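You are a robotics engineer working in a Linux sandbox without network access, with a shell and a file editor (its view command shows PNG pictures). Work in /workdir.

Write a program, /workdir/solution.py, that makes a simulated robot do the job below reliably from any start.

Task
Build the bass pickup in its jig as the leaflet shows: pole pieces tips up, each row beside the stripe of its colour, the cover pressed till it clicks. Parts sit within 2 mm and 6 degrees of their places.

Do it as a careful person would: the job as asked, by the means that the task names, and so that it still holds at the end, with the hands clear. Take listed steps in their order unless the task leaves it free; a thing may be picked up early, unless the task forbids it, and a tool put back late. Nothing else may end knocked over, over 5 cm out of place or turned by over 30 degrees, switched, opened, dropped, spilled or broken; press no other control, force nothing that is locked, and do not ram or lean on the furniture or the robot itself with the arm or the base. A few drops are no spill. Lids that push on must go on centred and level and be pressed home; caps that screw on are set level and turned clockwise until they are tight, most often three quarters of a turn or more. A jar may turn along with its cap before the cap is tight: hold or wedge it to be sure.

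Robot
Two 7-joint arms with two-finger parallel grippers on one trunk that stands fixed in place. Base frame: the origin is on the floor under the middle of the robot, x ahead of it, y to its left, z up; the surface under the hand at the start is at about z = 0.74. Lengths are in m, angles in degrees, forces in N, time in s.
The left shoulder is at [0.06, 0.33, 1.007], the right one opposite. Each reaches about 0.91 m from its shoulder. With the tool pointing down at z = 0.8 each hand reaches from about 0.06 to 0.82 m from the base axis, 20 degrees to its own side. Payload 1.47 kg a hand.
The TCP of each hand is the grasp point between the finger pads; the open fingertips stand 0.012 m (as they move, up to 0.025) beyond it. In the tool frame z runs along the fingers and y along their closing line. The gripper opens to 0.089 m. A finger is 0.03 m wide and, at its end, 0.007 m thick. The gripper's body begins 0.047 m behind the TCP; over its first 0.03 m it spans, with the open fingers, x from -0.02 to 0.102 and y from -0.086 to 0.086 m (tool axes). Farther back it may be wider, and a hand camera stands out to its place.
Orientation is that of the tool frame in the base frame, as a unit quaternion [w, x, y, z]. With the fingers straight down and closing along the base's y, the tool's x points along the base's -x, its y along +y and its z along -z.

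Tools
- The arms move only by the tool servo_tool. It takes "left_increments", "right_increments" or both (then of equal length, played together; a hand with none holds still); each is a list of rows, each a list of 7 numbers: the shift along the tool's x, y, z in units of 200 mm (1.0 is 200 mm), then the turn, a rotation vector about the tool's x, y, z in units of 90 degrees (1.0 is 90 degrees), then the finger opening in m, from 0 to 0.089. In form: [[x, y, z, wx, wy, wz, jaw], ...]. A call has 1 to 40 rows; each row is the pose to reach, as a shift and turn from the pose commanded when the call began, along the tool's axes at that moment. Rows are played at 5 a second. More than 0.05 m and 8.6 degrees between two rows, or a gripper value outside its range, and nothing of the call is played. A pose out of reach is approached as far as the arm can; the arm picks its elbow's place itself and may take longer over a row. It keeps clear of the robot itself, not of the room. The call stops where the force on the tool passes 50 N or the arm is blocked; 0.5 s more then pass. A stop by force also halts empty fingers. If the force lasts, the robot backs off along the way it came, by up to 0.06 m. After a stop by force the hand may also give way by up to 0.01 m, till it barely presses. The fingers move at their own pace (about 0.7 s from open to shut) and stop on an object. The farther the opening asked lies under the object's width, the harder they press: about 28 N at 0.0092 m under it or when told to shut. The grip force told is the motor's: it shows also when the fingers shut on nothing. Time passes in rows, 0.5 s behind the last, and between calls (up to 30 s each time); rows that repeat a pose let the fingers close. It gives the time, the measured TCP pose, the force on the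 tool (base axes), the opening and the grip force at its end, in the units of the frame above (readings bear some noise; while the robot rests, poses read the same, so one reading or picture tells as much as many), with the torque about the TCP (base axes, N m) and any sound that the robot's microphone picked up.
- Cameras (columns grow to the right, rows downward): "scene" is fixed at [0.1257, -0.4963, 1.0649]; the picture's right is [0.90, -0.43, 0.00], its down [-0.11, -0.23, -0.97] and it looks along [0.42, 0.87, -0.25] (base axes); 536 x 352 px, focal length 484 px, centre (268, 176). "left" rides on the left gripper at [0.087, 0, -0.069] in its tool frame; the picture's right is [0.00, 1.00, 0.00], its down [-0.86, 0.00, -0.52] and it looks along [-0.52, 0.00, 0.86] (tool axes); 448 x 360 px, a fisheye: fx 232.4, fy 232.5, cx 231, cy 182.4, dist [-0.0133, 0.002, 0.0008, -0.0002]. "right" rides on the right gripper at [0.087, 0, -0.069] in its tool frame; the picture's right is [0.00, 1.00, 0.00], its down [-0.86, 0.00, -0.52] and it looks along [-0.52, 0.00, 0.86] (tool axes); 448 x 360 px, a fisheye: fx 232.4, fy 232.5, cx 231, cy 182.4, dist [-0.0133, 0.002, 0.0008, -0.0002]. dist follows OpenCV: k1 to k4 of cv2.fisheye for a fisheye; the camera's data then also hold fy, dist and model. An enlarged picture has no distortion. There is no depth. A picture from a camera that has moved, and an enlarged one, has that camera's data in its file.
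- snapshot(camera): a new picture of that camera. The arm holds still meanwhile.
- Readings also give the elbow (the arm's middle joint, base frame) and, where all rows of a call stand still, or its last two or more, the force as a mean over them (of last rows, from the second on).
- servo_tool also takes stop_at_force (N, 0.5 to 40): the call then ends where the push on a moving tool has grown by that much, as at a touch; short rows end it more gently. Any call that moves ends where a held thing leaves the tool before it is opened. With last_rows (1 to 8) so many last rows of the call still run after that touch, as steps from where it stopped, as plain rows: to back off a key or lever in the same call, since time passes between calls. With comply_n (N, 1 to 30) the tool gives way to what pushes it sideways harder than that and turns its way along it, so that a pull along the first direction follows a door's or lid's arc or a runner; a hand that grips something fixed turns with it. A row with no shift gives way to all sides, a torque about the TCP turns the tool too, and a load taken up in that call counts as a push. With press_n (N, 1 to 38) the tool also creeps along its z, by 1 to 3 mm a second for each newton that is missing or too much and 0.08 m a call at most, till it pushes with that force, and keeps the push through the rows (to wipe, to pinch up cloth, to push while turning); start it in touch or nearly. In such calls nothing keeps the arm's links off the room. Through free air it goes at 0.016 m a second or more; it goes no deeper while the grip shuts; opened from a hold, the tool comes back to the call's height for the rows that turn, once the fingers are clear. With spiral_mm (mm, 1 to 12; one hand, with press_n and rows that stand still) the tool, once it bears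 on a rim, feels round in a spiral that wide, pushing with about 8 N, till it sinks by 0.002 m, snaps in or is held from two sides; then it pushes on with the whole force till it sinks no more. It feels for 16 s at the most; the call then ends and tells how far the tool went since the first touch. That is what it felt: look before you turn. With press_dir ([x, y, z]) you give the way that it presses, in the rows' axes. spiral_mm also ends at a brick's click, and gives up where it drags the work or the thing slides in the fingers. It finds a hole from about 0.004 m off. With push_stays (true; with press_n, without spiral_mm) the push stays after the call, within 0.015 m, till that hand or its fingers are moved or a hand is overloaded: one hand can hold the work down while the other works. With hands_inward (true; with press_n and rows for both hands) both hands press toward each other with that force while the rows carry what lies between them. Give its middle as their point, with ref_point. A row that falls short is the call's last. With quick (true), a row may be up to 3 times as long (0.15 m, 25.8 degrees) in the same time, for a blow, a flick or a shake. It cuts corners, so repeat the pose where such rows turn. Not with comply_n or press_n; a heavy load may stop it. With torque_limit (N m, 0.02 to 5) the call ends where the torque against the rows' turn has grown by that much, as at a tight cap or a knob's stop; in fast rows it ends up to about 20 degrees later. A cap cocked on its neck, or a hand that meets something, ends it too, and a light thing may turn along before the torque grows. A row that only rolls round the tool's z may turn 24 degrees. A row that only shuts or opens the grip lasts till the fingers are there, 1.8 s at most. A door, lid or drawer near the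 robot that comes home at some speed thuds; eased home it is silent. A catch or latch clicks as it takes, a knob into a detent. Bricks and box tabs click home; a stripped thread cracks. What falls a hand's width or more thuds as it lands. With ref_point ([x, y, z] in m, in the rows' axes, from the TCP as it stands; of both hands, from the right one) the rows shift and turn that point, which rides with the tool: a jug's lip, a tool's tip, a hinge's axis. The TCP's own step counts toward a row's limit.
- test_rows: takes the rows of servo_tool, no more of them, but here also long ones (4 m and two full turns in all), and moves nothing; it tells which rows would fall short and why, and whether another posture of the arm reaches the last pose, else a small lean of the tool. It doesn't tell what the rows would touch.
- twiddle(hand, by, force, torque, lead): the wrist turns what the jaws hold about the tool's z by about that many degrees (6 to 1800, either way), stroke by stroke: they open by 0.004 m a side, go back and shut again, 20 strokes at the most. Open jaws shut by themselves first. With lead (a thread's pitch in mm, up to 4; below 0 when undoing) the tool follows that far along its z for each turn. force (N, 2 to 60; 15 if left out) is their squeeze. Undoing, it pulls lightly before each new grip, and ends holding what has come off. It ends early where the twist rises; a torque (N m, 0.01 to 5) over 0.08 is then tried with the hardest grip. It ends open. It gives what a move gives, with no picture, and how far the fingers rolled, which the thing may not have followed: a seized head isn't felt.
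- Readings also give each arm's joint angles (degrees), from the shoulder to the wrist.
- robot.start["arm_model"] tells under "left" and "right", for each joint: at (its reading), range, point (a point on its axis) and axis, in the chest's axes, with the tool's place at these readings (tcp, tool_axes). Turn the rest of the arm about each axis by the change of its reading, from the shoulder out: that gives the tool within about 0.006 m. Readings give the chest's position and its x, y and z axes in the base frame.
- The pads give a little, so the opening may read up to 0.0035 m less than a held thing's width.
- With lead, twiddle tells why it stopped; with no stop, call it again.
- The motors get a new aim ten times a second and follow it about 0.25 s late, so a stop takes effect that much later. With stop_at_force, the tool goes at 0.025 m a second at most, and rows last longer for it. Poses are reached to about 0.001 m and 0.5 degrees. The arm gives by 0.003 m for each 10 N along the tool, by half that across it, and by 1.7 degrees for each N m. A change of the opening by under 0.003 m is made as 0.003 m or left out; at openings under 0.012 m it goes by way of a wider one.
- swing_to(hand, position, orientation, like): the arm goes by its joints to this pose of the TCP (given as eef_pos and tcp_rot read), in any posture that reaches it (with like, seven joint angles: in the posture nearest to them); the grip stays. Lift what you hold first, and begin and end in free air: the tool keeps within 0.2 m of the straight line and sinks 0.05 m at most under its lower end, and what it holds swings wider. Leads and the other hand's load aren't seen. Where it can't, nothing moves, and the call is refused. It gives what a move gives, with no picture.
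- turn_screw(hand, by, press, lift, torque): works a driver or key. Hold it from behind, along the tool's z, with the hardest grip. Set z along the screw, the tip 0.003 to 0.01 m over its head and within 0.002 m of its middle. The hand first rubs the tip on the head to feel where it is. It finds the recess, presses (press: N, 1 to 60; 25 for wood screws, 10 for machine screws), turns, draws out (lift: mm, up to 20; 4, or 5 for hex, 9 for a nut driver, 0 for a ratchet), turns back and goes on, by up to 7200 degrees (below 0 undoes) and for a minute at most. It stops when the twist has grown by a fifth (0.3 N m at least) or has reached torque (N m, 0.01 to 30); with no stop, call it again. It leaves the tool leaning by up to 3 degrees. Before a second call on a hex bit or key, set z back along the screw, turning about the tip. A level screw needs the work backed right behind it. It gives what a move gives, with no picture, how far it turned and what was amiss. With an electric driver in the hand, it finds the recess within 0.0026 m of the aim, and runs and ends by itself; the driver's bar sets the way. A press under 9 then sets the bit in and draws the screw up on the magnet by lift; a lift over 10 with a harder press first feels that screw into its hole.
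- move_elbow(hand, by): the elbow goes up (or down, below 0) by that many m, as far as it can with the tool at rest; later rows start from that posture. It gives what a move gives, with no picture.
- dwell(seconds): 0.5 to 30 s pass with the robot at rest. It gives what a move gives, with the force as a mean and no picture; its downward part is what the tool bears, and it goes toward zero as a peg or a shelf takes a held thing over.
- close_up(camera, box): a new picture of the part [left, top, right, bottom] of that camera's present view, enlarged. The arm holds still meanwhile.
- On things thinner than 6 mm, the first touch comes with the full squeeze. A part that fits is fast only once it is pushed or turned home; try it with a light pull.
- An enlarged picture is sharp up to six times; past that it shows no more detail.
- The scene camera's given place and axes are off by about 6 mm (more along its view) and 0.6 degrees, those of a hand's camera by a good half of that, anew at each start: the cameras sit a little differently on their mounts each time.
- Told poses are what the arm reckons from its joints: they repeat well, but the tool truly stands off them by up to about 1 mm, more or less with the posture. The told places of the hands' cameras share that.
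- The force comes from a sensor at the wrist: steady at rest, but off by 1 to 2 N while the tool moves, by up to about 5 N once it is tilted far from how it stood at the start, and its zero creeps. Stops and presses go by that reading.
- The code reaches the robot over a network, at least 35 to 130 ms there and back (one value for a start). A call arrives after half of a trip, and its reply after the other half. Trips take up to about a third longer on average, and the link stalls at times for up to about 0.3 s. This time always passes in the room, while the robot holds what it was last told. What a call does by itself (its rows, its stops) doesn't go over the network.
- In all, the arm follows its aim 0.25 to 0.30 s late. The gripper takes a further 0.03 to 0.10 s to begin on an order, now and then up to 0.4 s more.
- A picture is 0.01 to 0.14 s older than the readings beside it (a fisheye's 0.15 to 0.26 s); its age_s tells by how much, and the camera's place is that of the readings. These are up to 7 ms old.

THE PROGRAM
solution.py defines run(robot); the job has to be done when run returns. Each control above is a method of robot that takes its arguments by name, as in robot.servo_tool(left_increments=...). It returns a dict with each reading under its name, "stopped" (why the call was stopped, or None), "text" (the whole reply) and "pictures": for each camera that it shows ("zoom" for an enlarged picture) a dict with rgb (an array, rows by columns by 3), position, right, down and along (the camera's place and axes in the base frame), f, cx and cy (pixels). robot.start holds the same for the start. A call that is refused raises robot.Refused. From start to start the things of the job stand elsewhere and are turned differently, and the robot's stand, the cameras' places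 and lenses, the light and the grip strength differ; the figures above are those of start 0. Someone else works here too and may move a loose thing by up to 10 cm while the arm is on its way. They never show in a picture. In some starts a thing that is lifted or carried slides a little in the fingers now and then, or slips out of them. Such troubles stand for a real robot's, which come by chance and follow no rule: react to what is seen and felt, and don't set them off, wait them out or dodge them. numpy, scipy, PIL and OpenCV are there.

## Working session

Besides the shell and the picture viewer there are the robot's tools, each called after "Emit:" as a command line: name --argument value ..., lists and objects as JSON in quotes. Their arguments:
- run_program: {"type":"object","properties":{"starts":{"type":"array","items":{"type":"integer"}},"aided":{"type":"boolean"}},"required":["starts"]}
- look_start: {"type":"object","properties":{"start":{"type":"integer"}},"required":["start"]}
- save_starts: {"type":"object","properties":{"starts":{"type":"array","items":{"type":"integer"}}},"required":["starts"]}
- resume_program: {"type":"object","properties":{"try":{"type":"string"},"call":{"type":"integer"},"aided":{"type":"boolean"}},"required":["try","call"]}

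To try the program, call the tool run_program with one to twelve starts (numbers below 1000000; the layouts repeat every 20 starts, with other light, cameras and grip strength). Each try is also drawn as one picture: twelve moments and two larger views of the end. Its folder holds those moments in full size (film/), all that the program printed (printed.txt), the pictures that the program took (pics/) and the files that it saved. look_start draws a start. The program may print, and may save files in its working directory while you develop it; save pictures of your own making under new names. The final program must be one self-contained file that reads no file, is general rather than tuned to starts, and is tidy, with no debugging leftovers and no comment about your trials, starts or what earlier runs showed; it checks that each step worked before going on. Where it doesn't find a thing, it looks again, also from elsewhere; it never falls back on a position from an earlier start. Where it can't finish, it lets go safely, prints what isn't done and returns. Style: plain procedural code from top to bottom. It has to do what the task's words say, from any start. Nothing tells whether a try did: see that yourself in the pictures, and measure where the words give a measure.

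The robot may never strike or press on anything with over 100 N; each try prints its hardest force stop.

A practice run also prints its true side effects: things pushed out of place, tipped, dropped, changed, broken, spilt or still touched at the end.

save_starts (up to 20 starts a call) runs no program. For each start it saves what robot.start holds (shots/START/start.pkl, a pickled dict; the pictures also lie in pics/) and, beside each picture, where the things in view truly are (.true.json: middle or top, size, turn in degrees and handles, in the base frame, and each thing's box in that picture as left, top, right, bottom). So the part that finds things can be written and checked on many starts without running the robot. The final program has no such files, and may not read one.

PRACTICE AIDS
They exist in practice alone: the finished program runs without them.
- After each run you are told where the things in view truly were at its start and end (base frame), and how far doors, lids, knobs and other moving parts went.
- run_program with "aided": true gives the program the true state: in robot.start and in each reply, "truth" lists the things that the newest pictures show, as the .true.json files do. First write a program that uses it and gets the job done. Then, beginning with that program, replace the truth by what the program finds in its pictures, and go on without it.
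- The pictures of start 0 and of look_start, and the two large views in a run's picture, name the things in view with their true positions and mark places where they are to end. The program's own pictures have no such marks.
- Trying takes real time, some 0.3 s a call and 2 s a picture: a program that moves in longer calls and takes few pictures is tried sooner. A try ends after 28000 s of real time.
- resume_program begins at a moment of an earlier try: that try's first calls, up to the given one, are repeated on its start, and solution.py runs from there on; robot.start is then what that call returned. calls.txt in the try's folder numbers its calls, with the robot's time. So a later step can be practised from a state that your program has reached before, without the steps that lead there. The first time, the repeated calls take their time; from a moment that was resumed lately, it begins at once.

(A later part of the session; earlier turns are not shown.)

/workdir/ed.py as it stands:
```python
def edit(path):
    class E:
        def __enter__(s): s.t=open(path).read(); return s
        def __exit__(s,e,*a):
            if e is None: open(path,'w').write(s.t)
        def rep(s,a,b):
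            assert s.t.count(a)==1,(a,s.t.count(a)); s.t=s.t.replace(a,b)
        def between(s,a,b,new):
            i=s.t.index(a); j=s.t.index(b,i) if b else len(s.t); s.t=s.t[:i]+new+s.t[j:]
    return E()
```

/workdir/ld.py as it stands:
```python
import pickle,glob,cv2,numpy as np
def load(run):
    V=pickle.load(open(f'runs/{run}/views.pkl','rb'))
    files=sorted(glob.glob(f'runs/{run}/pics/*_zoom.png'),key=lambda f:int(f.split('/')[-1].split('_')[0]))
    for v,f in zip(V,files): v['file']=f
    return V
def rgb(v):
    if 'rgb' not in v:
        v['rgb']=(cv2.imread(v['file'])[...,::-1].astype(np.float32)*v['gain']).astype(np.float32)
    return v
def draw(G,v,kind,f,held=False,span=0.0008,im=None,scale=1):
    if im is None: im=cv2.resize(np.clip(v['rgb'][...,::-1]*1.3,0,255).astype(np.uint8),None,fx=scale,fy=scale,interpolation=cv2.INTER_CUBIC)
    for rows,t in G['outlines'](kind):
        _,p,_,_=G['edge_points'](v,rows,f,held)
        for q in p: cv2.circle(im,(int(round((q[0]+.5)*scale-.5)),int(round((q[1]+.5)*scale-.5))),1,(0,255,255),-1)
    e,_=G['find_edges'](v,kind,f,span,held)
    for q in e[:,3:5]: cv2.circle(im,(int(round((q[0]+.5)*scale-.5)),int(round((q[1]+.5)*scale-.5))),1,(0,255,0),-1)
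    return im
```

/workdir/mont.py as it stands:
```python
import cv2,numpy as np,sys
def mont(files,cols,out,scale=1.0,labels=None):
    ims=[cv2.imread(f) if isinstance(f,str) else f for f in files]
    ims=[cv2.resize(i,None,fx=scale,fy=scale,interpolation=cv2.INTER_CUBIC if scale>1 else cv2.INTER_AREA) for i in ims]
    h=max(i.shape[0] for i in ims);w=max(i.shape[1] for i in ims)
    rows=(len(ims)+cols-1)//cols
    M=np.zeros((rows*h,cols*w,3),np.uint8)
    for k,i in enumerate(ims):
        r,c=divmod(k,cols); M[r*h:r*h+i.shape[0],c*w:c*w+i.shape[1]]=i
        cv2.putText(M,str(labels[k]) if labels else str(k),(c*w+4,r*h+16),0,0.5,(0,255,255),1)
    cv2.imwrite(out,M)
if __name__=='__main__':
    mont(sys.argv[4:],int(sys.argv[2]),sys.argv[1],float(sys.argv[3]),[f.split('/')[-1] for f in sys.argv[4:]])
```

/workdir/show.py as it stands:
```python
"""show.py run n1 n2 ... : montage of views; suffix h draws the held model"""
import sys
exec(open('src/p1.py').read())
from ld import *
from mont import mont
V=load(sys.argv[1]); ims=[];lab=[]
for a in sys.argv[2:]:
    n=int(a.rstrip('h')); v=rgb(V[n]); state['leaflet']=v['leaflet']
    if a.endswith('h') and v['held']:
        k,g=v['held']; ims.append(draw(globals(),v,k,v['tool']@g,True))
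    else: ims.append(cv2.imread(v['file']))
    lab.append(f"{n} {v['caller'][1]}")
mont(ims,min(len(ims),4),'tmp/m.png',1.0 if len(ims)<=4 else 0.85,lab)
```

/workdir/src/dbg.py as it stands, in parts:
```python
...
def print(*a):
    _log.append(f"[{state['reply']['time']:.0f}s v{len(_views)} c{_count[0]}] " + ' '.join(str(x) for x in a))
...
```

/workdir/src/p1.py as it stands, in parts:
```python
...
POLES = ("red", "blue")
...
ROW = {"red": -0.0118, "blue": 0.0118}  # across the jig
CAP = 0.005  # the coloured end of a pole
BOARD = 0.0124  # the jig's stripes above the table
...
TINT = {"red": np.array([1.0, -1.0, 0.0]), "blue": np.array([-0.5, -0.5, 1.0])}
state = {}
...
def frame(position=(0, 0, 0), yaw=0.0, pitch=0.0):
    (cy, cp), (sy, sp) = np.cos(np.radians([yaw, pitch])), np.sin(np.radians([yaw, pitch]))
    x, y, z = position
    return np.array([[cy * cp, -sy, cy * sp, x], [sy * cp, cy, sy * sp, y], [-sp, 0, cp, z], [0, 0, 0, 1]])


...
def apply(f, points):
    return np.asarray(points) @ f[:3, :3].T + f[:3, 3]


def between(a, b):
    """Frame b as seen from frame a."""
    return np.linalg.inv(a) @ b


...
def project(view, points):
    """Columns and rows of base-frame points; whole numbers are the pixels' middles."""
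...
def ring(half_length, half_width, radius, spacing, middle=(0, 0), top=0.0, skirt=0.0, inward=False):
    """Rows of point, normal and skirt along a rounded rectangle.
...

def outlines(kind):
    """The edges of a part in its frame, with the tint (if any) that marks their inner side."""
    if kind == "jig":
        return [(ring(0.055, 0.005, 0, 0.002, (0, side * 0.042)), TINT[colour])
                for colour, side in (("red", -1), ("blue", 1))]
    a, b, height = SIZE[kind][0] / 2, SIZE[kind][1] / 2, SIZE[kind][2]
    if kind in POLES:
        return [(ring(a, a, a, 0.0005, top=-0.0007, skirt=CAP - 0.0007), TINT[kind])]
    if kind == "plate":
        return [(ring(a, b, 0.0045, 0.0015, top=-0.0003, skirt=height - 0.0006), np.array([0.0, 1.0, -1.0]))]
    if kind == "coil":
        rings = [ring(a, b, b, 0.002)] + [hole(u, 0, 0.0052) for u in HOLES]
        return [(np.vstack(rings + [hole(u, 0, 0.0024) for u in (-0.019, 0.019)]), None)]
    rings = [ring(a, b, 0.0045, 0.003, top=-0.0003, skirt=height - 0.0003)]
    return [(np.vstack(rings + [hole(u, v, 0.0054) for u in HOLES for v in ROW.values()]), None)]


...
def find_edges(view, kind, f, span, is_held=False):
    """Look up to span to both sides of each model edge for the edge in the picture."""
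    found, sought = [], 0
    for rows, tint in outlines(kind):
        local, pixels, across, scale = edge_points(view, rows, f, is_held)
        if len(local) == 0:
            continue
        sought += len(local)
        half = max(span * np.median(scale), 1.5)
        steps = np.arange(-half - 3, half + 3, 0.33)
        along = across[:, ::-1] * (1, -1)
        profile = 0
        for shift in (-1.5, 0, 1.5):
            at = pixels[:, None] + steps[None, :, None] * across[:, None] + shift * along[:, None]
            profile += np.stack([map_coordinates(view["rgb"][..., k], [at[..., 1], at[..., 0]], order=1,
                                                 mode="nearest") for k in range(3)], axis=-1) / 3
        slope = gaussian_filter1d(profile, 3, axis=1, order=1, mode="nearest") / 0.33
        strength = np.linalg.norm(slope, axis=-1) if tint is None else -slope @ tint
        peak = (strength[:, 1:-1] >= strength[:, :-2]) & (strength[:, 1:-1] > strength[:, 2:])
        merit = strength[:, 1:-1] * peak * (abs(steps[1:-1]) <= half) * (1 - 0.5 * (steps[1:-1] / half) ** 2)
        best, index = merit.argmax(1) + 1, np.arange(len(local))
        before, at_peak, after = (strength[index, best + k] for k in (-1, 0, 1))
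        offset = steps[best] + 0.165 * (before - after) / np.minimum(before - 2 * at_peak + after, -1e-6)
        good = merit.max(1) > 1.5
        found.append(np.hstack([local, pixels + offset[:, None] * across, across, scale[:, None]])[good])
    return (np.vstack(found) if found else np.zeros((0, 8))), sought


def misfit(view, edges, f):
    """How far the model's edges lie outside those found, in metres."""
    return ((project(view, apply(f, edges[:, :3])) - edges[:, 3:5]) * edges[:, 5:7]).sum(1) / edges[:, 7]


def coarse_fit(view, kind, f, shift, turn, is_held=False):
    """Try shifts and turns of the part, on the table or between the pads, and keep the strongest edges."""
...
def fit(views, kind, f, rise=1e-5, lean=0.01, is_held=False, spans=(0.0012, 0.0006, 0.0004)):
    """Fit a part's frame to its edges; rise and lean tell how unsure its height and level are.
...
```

Emit:
run_program --starts '[3]'

```text
start 3: the program ran to its end; ended at 366 s after 291 calls; force stops 0; side effects: none; picture: runs/019_start3/film.png
truly, at the start (base frame, m): brass base plate middle [0.619, 0.348, 0.757], turned -119.0 degrees; pickup coil middle [0.415, 0.409, 0.747], turned -119.0 degrees; pickup coil middle [0.452, 0.158, 0.747], turned 20.0 degrees; red-tipped pole piece middle [0.446, 0.104, 0.749], turned -7.0 degrees; blue-tipped pole piece middle [0.48, 0.015, 0.754], turned -90.0 degrees; blue-tipped pole piece middle [0.579, -0.097, 0.749], turned 152.0 degrees; red-tipped pole piece middle [0.417, 0.021, 0.749], turned 1.0 degrees; blue-tipped pole piece middle [0.516, 0.045, 0.754], turned -90.0 degrees; red-tipped pole piece middle [0.406, 0.057, 0.749], turned -48.0 degrees; red-tipped pole piece middle [0.567, -0.045, 0.749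], turned -27.0 degrees; blue-tipped pole piece middle [0.43, -0.131, 0.749], turned -167.0 degrees; eight-hole pickup cover middle [0.648, -0.007, 0.748], turned -60.0 degrees; magnet block middle [0.498, 0.0, 0.745], turned -90.0 degrees; white power lead middle [0.466, -0.21, 0.742]; white power plug middle [0.577, -0.186, 0.745], turned 90.0 degrees; white power plug middle [0.577, -0.234, 0.745], turned 90.0 degrees
truly, at the end (base frame, m): brass base plate middle [0.579, 0.17, 0.765], turned -90.0 degrees; pickup coil middle [0.567, 0.17, 0.77], turned -90.0 degrees; pickup coil middle [0.59, 0.17, 0.77], turned 89.0 degrees; red-tipped pole piece middle [0.568, 0.141, 0.772], turned -11.0 degrees; blue-tipped pole piece middle [0.48, 0.015, 0.754], turned -90.0 degrees; blue-tipped pole piece middle [0.484, 0.178, 0.749], turned 157.0 degrees; red-tipped pole piece middle [0.567, 0.179, 0.772], turned 3.0 degrees; blue-tipped pole piece middle [0.516, 0.045, 0.754], turned -90.0 degrees; red-tipped pole piece middle [0.567, 0.16, 0.772], turned -50.0 degrees; red-tipped pole piece middle [0.567, 0.198, 0.772], turned -32.0 degrees; blue-tipped pole piece middle [0.501, 0.142, 0.749], turned -100.0 degrees; eight-hole pickup cover middle [0.648, -0.007, 0.748], turned -60.0 degrees; magnet block middle [0.498, 0.0, 0.745], turned -90.0 degrees; small cork block middle [0.619, 0.348, 0.746], turned -119.0 degrees; yellow patch lead middle [0.456, -0.32, 0.743]; white power lead middle [0.466, -0.21, 0.742]
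```

```bash
cd /workdir && grep -v "servo_tool\|swing_to\|route 1\| way " runs/019_start3/log.txt | cut -c1-200 | head -150; grep -i "blocked\|sound\|heard" runs/019_start3/log.txt | cut -c1-300
```

```text
[2s v0 c1] NO ROUTE [ 0.48  0.19  1.01 90.    0.  ]
[26s v7 c18] calib z 742.5176144966282 felt 753.0330901930099
[26s v7 c18] jig [578.6809 170.4574 753.0317] -89.98 corr [ 0.6705 -1.6137 -1.2675] [-0.0511 -0.0482  0.0355] med 0.058 6
[35s v15 c31] things red [ 0.5676 -0.0447  0.7581] 1.00; blue [0.5164 0.0453 0.7636] 1.00; blue [ 0.5796 -0.097   0.7581] 1.00; plate [0.6192 0.3485 0.7539] 0.98; cover [ 0.6481 -0.0067  0.7558] 0.86;
[43s v16 c34] first look plate [0.6192 0.3485 0.7539] moved 0.0007 (array([0.6187, 0.349 , 0.7549]), 1.0, np.False_)
[45s v17 c36] stereo height 11.886295435492025
[45s v17 c36] second look [ 0.2183 -0.634   0.6886] height 14.965773533433978 share 0.82
[49s v17 c39] gripped 0.0521 24.7 dz 0.010625662488772392
[54s v18 c43] held plate change [ 0.1537 -0.9554 -0.1304] [-0.0001  0.     -0.2673] share 0.96
[56s v18 c45] down plate 0 touched True left 0.45 xy [ 0.3737 -0.399 ] F [0.5, 0.1, 0.3]
[63s v18 c50] plate felt 0.0013621481365078125
[65s v19 c52] inspect plate [ 0.3586 -0.0188 -0.491 ] [0.0149 0.5048 0.3128] share 0.98
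[66s v19 c53] route 2 [ 0.4367  0.4065  0.841  61.0487  0.    ] J [  86.   28.  -98.  142.   38.   48. -159.]
[70s v19 c54]    off plan [ 155.   22. -136.  137.   17.   60. -145.] [-5.  2.  4. -0.  3.  1. -2.]
[72s v20 c56] first look coil [0.414  0.4114 0.7527] moved 0.0022 (array([0.4158, 0.4102, 0.7541]), 0.72, np.False_)
[74s v21 c58] stereo height -1.1415324626183765
[74s v21 c58] second look [-0.2947 -0.6045  0.1418] height 13.657164480799455 share 0.8
[78s v21 c61] gripped 0.0228 26.5 dz 0.2599728073841012
[79s v21 c62] route 2 [ 0.5669  0.17    0.845  90.3279 -0.0006] J [ 52.  25. -38. 112.  20.  50. -86.]
[81s v21 c63]    off plan [ 155.   22. -136.  137.   17.   60.  -87.] [-5.  2.  5. -0.  3.  1. -3.]
[86s v22 c66] held coil change [-0.6786 -0.3093 -0.2129] [ 0.      0.0001 -0.4275] share 0.91
[88s v22 c68] down coil 0 touched True left 0.8 xy [ 0.2559 -0.1055] F [0.1, 0.0, 0.8]
[100s v22 c76] coil felt 0.5923993006560213 0.4923993006560323
[101s v23 c78] inspect coil [-0.5061  0.6039 -1.5272] [ 0.3295  1.197  -0.0768] share 0.82
[105s v24 c81] first look coil [0.4526 0.1591 0.7541] moved 0.001 (array([0.4517, 0.1587, 0.7534]), 0.81, np.False_)
[107s v25 c83] stereo height -0.4765200397950243
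[107s v25 c83] second look [-0.3318  0.0874  1.0496] height 13.856501907883567 share 0.67
[111s v25 c86] gripped 0.0223 25.7 dz 0.4606353906227989
[116s v26 c90] held coil change [ 0.4816 -0.0593 -0.15  ] [ 0.      0.0001 -0.2199] share 0.95
[119s v26 c92] down coil 0 touched True left 4.76 xy [ 0.0927 -0.3849] F [0.2, -0.3, 0.5]
[130s v26 c100] coil felt 0.5923993006560213 0.4923993006560323
[132s v27 c102] inspect coil [-0.0379  0.7513 -0.4562] [-0.1041  0.0551 -0.2154] share 0.9
[136s v28 c105] first look red [ 0.5676 -0.0447  0.7581] moved 0.0002 (array([ 0.5678, -0.0448,  0.7581]), 0.88, np.False_)
[139s v29 c107] stereo height 0.10756651338657275
[139s v29 c107] second look [-0.0814  0.0344  0.0323] height 17.53224930699171 share 1.0
[143s v29 c110] gripped 0.0096 28.2 dz 0.5952586068365129
[149s v30 c114] held red change [-0.0822 -0.2855 -0.    ] [-0.  0. -0.] share 0.78
[152s v30 c116] down red 0 touched True left 5.45 xy [ 0.0491 -0.3215] F [0.1, 0.0, 0.9]
[162s v30 c124] pole felt 2.019559155277184 1.8195591552772061
[164s v31 c126] inspect red [-1.4527  0.5522 -0.    ] [ 0. -0.  0.] share 1.0
[168s v32 c129] first look red [0.4164 0.0219 0.7581] moved 0.0013 (array([0.4176, 0.0216, 0.7581]), 0.93, np.False_)
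[170s v33 c131] stereo height -0.4853306047803291
[170s v33 c131] second look [ 0.1169 -0.1286 -0.1456] height 17.35438554636093 share 1.0
[174s v33 c134] gripped 0.0096 27.8 dz 0.5731223674657615
[179s v34 c138] held red change [-0.4849 -0.1915 -0.    ] [-0.  0. -0.] share 0.73
[181s v34 c140] down red 0 touched True left 5.55 xy [ 0.0725 -0.6248] F [0.0, -0.1, 0.5]
[192s v34 c148] pole felt 1.9195591552771951 2.119559155277173
[194s v35 c150] inspect red [-0.9415  0.2486 -0.    ] [-0.  0.  0.] share 1.0
[198s v36 c153] first look red [0.4069 0.0568 0.7581] moved 0.0004 (array([0.4067, 0.0571, 0.7581]), 0.97, np.False_)
[200s v37 c155] stereo height -0.8973031373095547
[200s v37 c155] second look [ 0.2766 -0.2146 -0.2692] height 17.230798325024498 share 1.0
[204s v37 c158] gripped 0.0096 28.1 dz 0.3967095888042227
[209s v38 c162] held red change [ 0.3811 -0.4889 -0.    ] [-0.  0.  0.] share 0.76
[212s v38 c164] down red 0 touched True left 5.55 xy [0.0816 0.2423] F [-0.1, -0.1, 1.1]
[222s v38 c172] pole felt 1.7195591552772171 2.019559155277184
[224s v39 c174] inspect red [-0.6257  0.1776 -0.    ] [0. 0. 0.] share 0.78
[228s v40 c177] first look red [0.4461 0.1038 0.7581] moved 0.0003 (array([0.4465, 0.1038, 0.7581]), 0.88, np.False_)
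[230s v41 c179] stereo height -2.0039937716582052
[230s v41 c179] second look [ 0.0002  0.6958 -2.004 ] height 15.496006228341797 share 0.0
[232s v42 c182] first look red [0.4465 0.1038 0.7581] moved 0.05 (array([0.4133, 0.1411, 0.7581]), 1.0, np.False_)
[234s v43 c184] first look red [0.4133 0.1411 0.7581] moved 0.0011 (array([0.4122, 0.141 , 0.7581]), 0.97, np.False_)
[235s v44 c186] stereo height 0.08228108364789766
[235s v44 c186] second look [1.06   0.0322 0.0247] height 17.524668530121357 share 1.0
[240s v44 c189] gripped 0.0096 27.9 dz -0.09716061629549966
[245s v45 c193] held red change [ 0.8757 -0.0303 -0.    ] [-0. -0. -0.] share 0.73
[247s v45 c195] down red 0 touched True left 14.75 xy [ 0.0365 -0.3653] F [0.0, -0.1, 0.3]
[248s v46 c197] held red change [ 0.9567 -0.1717  0.    ] [-0. -0.  0.] share 0.71
[251s v46 c199] down red 1 touched True left 4.8 xy [0.1039 0.6921] F [-0.3, 0.0, 1.0]
[262s v46 c207] pole felt 2.019559155277184 1.9195591552771951
[264s v47 c209] inspect red [-0.0812  0.0733 -0.    ] [0. 0. 0.] share 1.0
[269s v48 c212] first look blue [ 0.5798 -0.0968  0.7581] moved 0.0001 (array([ 0.5798, -0.0967,  0.7581]), 0.88, np.False_)
[271s v49 c214] stereo height -0.9679512632991133
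[271s v49 c214] second look [ 0.0295 -0.2569 -0.2904] height 17.209600514600744 share 0.98
[276s v49 c217] gripped 0.0096 28.1 dz 0.3179073992325421
[281s v50 c221] held blue change [0.0686 0.4131 0.    ] [ 0. -0. -0.] share 0.36
[287s v50 c225] set aside blue [0.502  0.208  0.7406] [ 0.502   0.208   0.776  94.5849 -0.0001] dz 0.1275079138333135
[293s v51 c230] first look blue [ 0.4296 -0.1308  0.7581] moved 0.0005 (array([ 0.4297, -0.1313,  0.7581]), 0.93, np.False_)
[296s v52 c232] stereo height -0.3544879891235614
[296s v52 c232] second look [ 0.478  -0.1075 -0.1063] height 17.39363482049583 share 0.98
[300s v52 c235] gripped 0.0091 27.6 dz -0.06612690666363275
[304s v53 c239] held blue change [ 0.6767 -0.2809  0.    ] [ 0. -0. -0.] share 0.38
[310s v53 c243] set aside blue [0.502  0.142  0.7406] [  0.502    0.142    0.776  156.9737  -0.    ] dz -0.07249208616766367
[317s v54 c248] first look blue [0.502  0.208  0.7581] moved 0.0006 (array([0.5026, 0.2082, 0.7581]), 0.88, np.False_)
[319s v55 c250] stereo height -0.17731412875403307
[319s v55 c250] second look [ 0.1283 -0.0542 -0.0532] height 17.446790277185322 share 0.97
[323s v55 c253] gripped 0.0096 28.0 dz 0.3807176366470433
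[327s v56 c257] held blue change [-0.0225 -0.5814  0.    ] [ 0. -0. -0.] share 0.42
[330s v56 c259] down blue 0 touched True left 13.78 xy [ 0.4244 -0.2299] F [-0.5, 0.2, 0.3]
[331s v57 c261] held blue change [-0.575   0.3702  0.    ] [ 0. -0. -0.] share 0.35
[336s v57 c265] set aside blue [0.508  0.178  0.7406] [ 0.5074  0.178   0.7757 91.274  -0.    ] dz 0.2514308908299068
[341s v58 c270] first look blue [0.508  0.178  0.7581] moved 0.0004 (array([0.5083, 0.1783, 0.7581]), 0.77, np.False_)
[343s v59 c272] stereo height -1.6694451507986292
[343s v59 c272] second look [ 0.1093 -0.397  -0.5008] height 16.99915805006258 share 0.95
[347s v59 c275] gripped 0.0096 27.5 dz 0.42834986377271456
[351s v60 c279] held blue change [0.0532 0.4087 0.    ] [ 0. -0. -0.] share 0.42
[354s v60 c281] down blue 0 touched True left 13.78 xy [-0.0659  0.2438] F [-0.5, 0.0, 0.5]
[355s v61 c283] held blue change [-0.2928 -0.5917  0.    ] [ 0. -0. -0.] share 0.33
[361s v61 c287] set aside blue [0.484  0.178  0.7406] [ 0.4844  0.1779  0.7757 90.294  -0.0001] dz -0.34856906553459854
[364s v61 c290] Not done: the blue part would not go in.
[366s v61 c291] real 776 views 61
```

```bash
cd /workdir && python show.py 019_start3 29h 33h 44h 45h 49h 52h 55h 59h
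```

```text
(no output)
```

View /workdir/tmp/m.png

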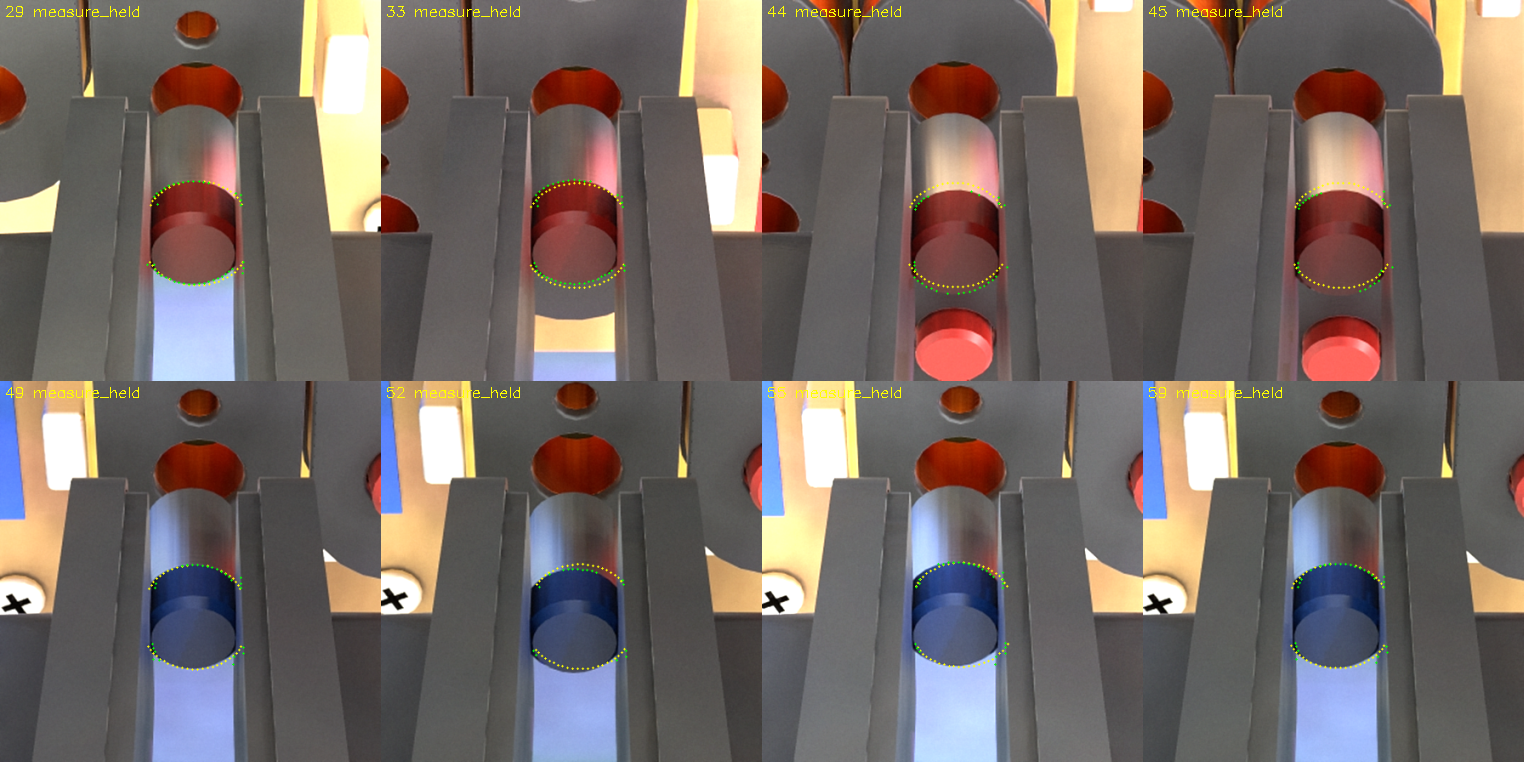

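```bash
cd /workdir && cat > t_pole.py <<'E'
import sys
exec(open('src/p1.py').read())
from ld import *
np.set_printoptions(precision=3, suppress=True, linewidth=200)
V=load('019_start3'); state['leaflet']=None; state['held']=None
ims=[]
for n in (29,44,52):
    v=rgb(V[n]); k,g=v['held']; f=v['tool']@g
    print(n,v['rgb'].shape,v['f'],g[:3,3]*1000)
    p=project(v,apply(f,[[0,0,-0.008]]))[0].astype(int)
    im=v['rgb'][p[1]-140:p[1]+140,p[0]-90:p[0]+90]
    im=cv2.resize((255*(np.clip(im,0,255)/255)**0.7).astype(np.uint8)[...,::-1],None,fx=3,fy=3,interpolation=cv2.INTER_CUBIC)
    ims.append(im)
cv2.imwrite('tmp/m.png',np.hstack(ims))
for n,v in enumerate(V):
    if v['held']: print(n,v['held'][0],v['held'][1][:3,3]*1000)
E
python t_pole.py
```

```text
29 (448, 448, 3) 1497.8 [-0.     0.    17.839]
44 (448, 448, 3) 1497.8 [-0.    -0.    17.839]
52 (448, 448, 3) 1497.8 [-0.    -0.    17.839]
17 plate [-0.    -0.    16.291]
21 coil [-0.   -0.   20.45]
25 coil [ 0.    0.   20.45]
29 red [-0.     0.    17.839]
33 red [-0.    -0.    17.839]
37 red [ 0.    -0.    17.839]
44 red [-0.    -0.    17.839]
45 red [-0.876 -0.03  18.586]
49 blue [-0.     0.    17.839]
52 blue [-0.    -0.    17.839]
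55 blue [ 0.    -0.    17.839]
56 blue [ 0.023 -0.581 17.615]
59 blue [ 0.    -0.    17.839]
60 blue [-0.053  0.409 17.615]
```

View /workdir/tmp/m.png

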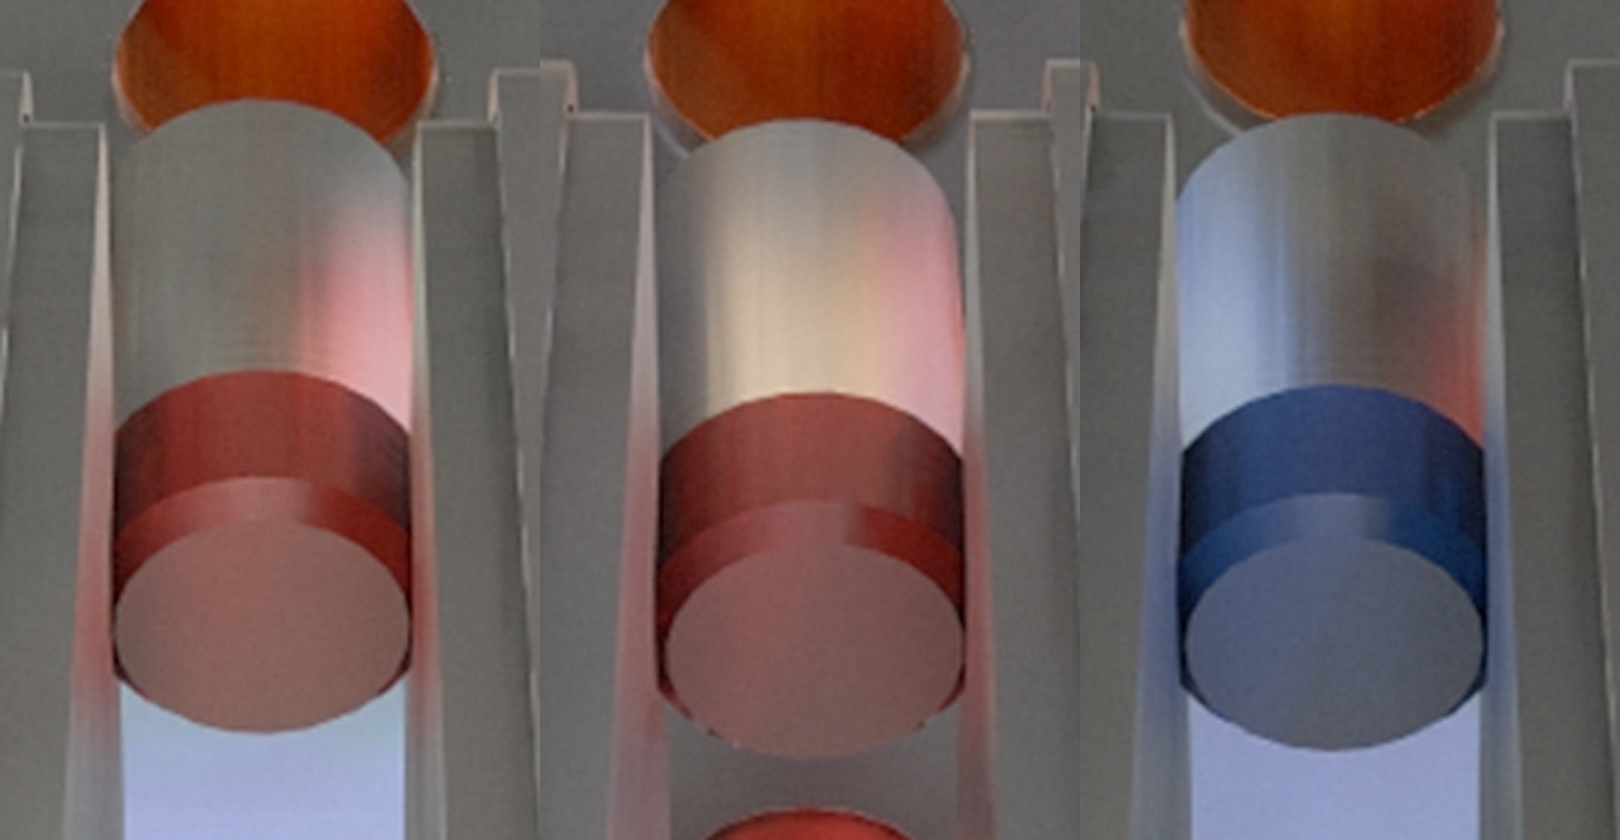

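```bash
cd /workdir && python - <<'E'
from ed import edit
with edit('src/p1.py') as e:
    e.rep('def outlines(kind):','def outlines(kind, is_held=False):')
    e.rep('''    if kind in POLES:
        return [(ring(a, a, a, 0.0005''','''    if kind in POLES and is_held:
        rims = [ring(a, a, a, 0.0005, top=-depth) for depth in (CAP, height - BEVEL)]
        return [(rims[0][rims[0][:, 3] < -0.5], TINT[kind]), (rims[1][rims[1][:, 3] < -0.5], None),
                (ring(a - BEVEL, a - BEVEL, a - BEVEL, 0.0005), None)]
    if kind in POLES:
        return [(ring(a, a, a, 0.0005''')
    e.rep('top=-0.0007, skirt=CAP - 0.0007','top=-BEVEL, skirt=CAP - BEVEL')
    e.rep('CAP = 0.005  # the coloured end of a pole','CAP, BEVEL = 0.005, 0.0007  # the coloured end of a pole, and the bevel of its edges')
    e.t=e.t.replace('for rows, tint in outlines(kind):','for rows, tint in outlines(kind, is_held):')
E
sed -i "s/G\['outlines'\](kind)/G['outlines'](kind,held)/" ld.py
cat > t_pole.py <<'E'
import sys
exec(open('src/p1.py').read())
from ld import *
from mont import mont
np.set_printoptions(precision=2, suppress=True, linewidth=200)
V=load('019_start3'); state['leaflet']=None; state['held']=None
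ims=[];data=[]
for n,v in enumerate(V):
    if not v['held'] or v['held'][0] not in POLES: continue
    v=rgb(v); k,g=v['held']; f0=v['tool']@g
    f=coarse_fit(v,k,f0,0.003,0,True)
    a,sa=fit([v],k,f0@frame([between(f0,f)[0,3]-between(f0,f)[2,3],0,0]),is_held=True,spans=(0.0006,0.0004))
    b,sb=fit([v],k,a,rise=0.003,lean=3,is_held=True,spans=(0.0006,0.0004))
    ga,gb=between(v['tool'],a),between(v['tool'],b)
    print(n,k,'fixed',ga[:3,3]*1000,round(sa,2),'free',gb[:3,3]*1000,Rotation.from_matrix(between(f0,b)[:3,:3]).as_rotvec(degrees=True),round(sb,2))
    ims.append(draw(globals(),v,k,a,True,0.0004)); data.append((v,k,a))
mont(ims[:8],4,'tmp/m.png',0.9)
# per ring residuals
for v,k,a in data:
    E,_=find_edges(v,k,a,0.0005,True); m=misfit(v,E,a)*1000
    z=E[:,2]; out=[]
    for sel in (abs(z+CAP)<1e-4, z<-0.01, (z>-1e-4)&(E[:,0]<-0.002), (z>-1e-4)&(E[:,0]>0.002),(z>-1e-4)&(abs(E[:,0])<0.002)): out.append(np.median(m[sel]) if sel.any() else np.nan)
    print(np.array(out))
E
python t_pole.py
```

```text
29 red fixed [-0.87  0.   17.84] 0.39 free [-0.77 -0.03 17.7 ] [ 0.83 -0.14 -0.  ] 0.43
33 red fixed [ 0.32 -0.23 17.84] 0.84 free [-0.21 -0.24 18.5 ] [-1.14 -0.04 -0.  ] 0.9
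37 red fixed [-1.03 -0.15 17.84] 0.39 free [-0.43 -0.48 17.79] [-1.14 -0.32  0.  ] 0.85
44 red fixed [-5.11 -0.02 17.84] 0.43 free [-4.9   0.03 17.94] [ 1.32 -1.09  0.  ] 0.57
45 red fixed [-0.32 -0.   18.59] 0.37 free [-0.01 -0.02 18.27] [-0.57  0.12  0.  ] 0.39
49 blue fixed [-0.03 -0.12 17.84] 0.9 free [-0.43 -0.12 18.27] [-0.99  0.3   0.  ] 0.91
52 blue fixed [-1.53 -0.04 17.84] 0.26 free [-1.27 -0.47 18.41] [ 0.27 -0.68  0.  ] 0.65
55 blue fixed [ 0.63  0.11 17.84] 0.4 free [ 0.39  0.12 17.82] [0.15 1.11 0.  ] 0.52
56 blue fixed [-1.39 -0.59 17.62] 0.25 free [-1.39 -0.61 17.85] [-0.06 -0.96  0.  ] 0.26
59 blue fixed [-0.01 -0.12 17.84] 0.92 free [-0.28 -0.12 18.11] [-0.97  0.19  0.  ] 0.92
60 blue fixed [-1.23  0.62 17.62] 0.29 free [-0.69  0.68 17.19] [-0.14 -0.78 -0.  ] 0.28
[ 0.   -0.14 -0.2  -0.06  0.07]
[-0.08  0.07  0.01  0.19 -0.09]
[-0.35 -0.08 -0.2   0.01  0.09]
[-0.2  -0.    0.12  0.04 -0.01]
[-0.1   0.05 -0.04   nan -0.21]
[-0.01  0.03  0.06  0.1  -0.1 ]
[-0.29 -0.05 -0.16  0.17 -0.06]
[ 0.2   0.02  0.05 -0.06 -0.02]
[-0.05  0.   -0.2   0.07 -0.09]
[-0.01  0.04  0.07  0.05 -0.12]
[-0.36 -0.07 -0.16  0.01 -0.09]
```

View /workdir/tmp/m.png

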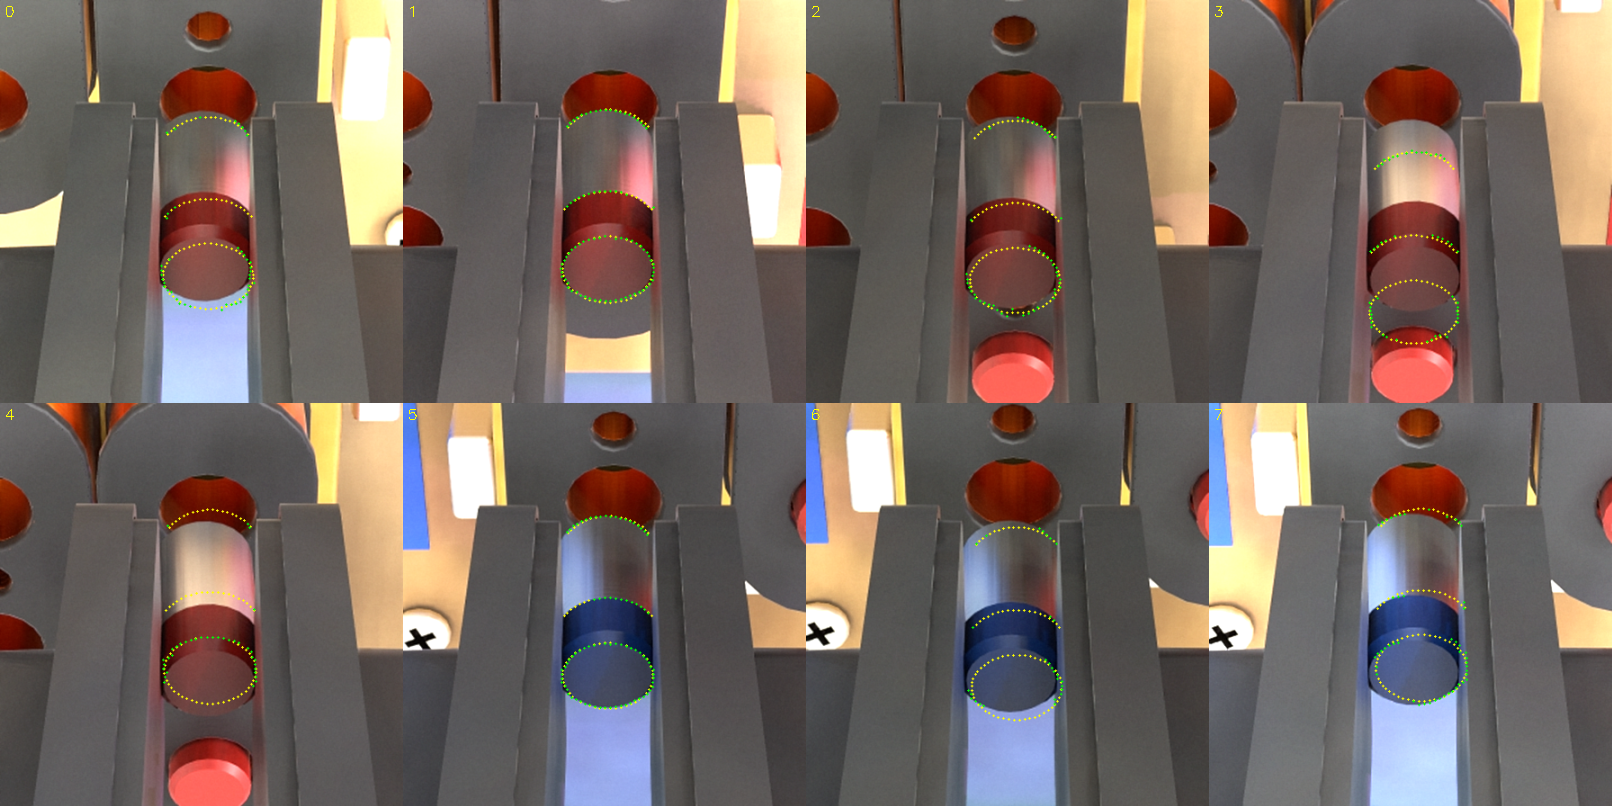

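```bash
cd /workdir && sed -i 's/between(f0,f)\[0,3\]-between(f0,f)\[2,3\]/between(f0,f)[0,3]+between(f0,f)[2,3]/; s/k,g=v\[.held.\]; f0=v\[.tool.\]@g/k,g=v["held"]; g=g.copy(); g[1,3]=0; f0=v["tool"]@g/; s/is_held=True,spans=(0.0006,0.0004))$/is_held=True,spans=(0.0008,0.0005,0.0003))/' t_pole.py && python t_pole.py
```

```text
29 red fixed [ 0.03 -0.38 17.84] 0.91 free [-0.52 -0.34 18.39] [-0.58  0.28 -0.  ] 0.91
33 red fixed [ 0.44 -0.2  17.84] 0.86 free [-0.15 -0.24 18.45] [-1.14 -0.07  0.  ] 0.9
37 red fixed [-0.45 -0.49 17.84] 0.89 free [-0.57 -0.53 17.98] [-1.03 -0.11  0.  ] 0.92
44 red fixed [-0.9   0.09 17.84] 0.88 free [-0.88  0.09 17.81] [-1.89 -0.04  0.  ] 0.93
45 red fixed [-1.88 -0.07 18.59] 0.88 free [-1.28 -0.08 17.98] [-1.89  0.12  0.  ] 0.92
49 blue fixed [ 0.03 -0.18 17.84] 0.91 free [-0.38 -0.13 18.23] [-0.97  0.28 -0.  ] 0.91
52 blue fixed [-0.58 -0.55 17.84] 0.91 free [-0.95 -0.53 18.2 ] [-0.75  0.08 -0.  ] 0.92
55 blue fixed [ 0.06 -0.59 17.84] 0.94 free [-0.26 -0.58 18.15] [-0.83  0.27  0.  ] 0.94
56 blue fixed [ 0.66 -0.18 17.62] 0.93 free [ 0.04 -0.18 18.24] [-0.7  0.1 -0. ] 0.92
59 blue fixed [ 0.02 -0.17 17.84] 0.92 free [-0.26 -0.12 18.09] [-0.96  0.19 -0.  ] 0.92
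60 blue fixed [ 0.25 -0.17 17.62] 0.91 free [-0.08 -0.11 17.92] [-0.64  0.21 -0.  ] 0.92
[0.05 0.1  0.1  0.1  0.  ]
[ 0.02  0.19  0.08  0.08 -0.04]
[-0.04  0.08  0.04  0.    0.02]
[-0.02  0.03  0.06 -0.01 -0.08]
[-0.11 -0.04  0.04 -0.04 -0.05]
[ 0.03  0.09  0.14  0.06 -0.09]
[ 0.01  0.11  0.08  0.04 -0.14]
[ 0.02  0.07  0.09  0.06 -0.07]
[ 0.05  0.17  0.09  0.09 -0.08]
[ 0.01  0.07  0.11  0.03 -0.12]
[-0.    0.08  0.12  0.04 -0.12]
```

```bash
cd /workdir && cat > t_coil.py <<'E'
import sys
exec(open('src/p1.py').read())
from ld import *
from mont import mont
np.set_printoptions(precision=2, suppress=True, linewidth=200)
V=load('019_start3'); S=pickle.load(open('runs/019_start3/state.pkl','rb')); state['leaflet']=None; state['held']=None
a=cv2.imread(V[26]['file']); b=cv2.imread(V[25]['file']); c=cv2.imread(V[24]['file'])
print(a.shape,b.shape,c.shape)
def g(im,s): return cv2.resize((255*(im/255.)**0.7).astype(np.uint8),None,fx=s,fy=s,interpolation=cv2.INTER_CUBIC)
mont([g(a,2),g(b,2),g(c,2)],3,'tmp/m.png',1)
E
python t_coil.py
```

```text
(448, 448, 3) (448, 448, 3) (448, 448, 3)
```

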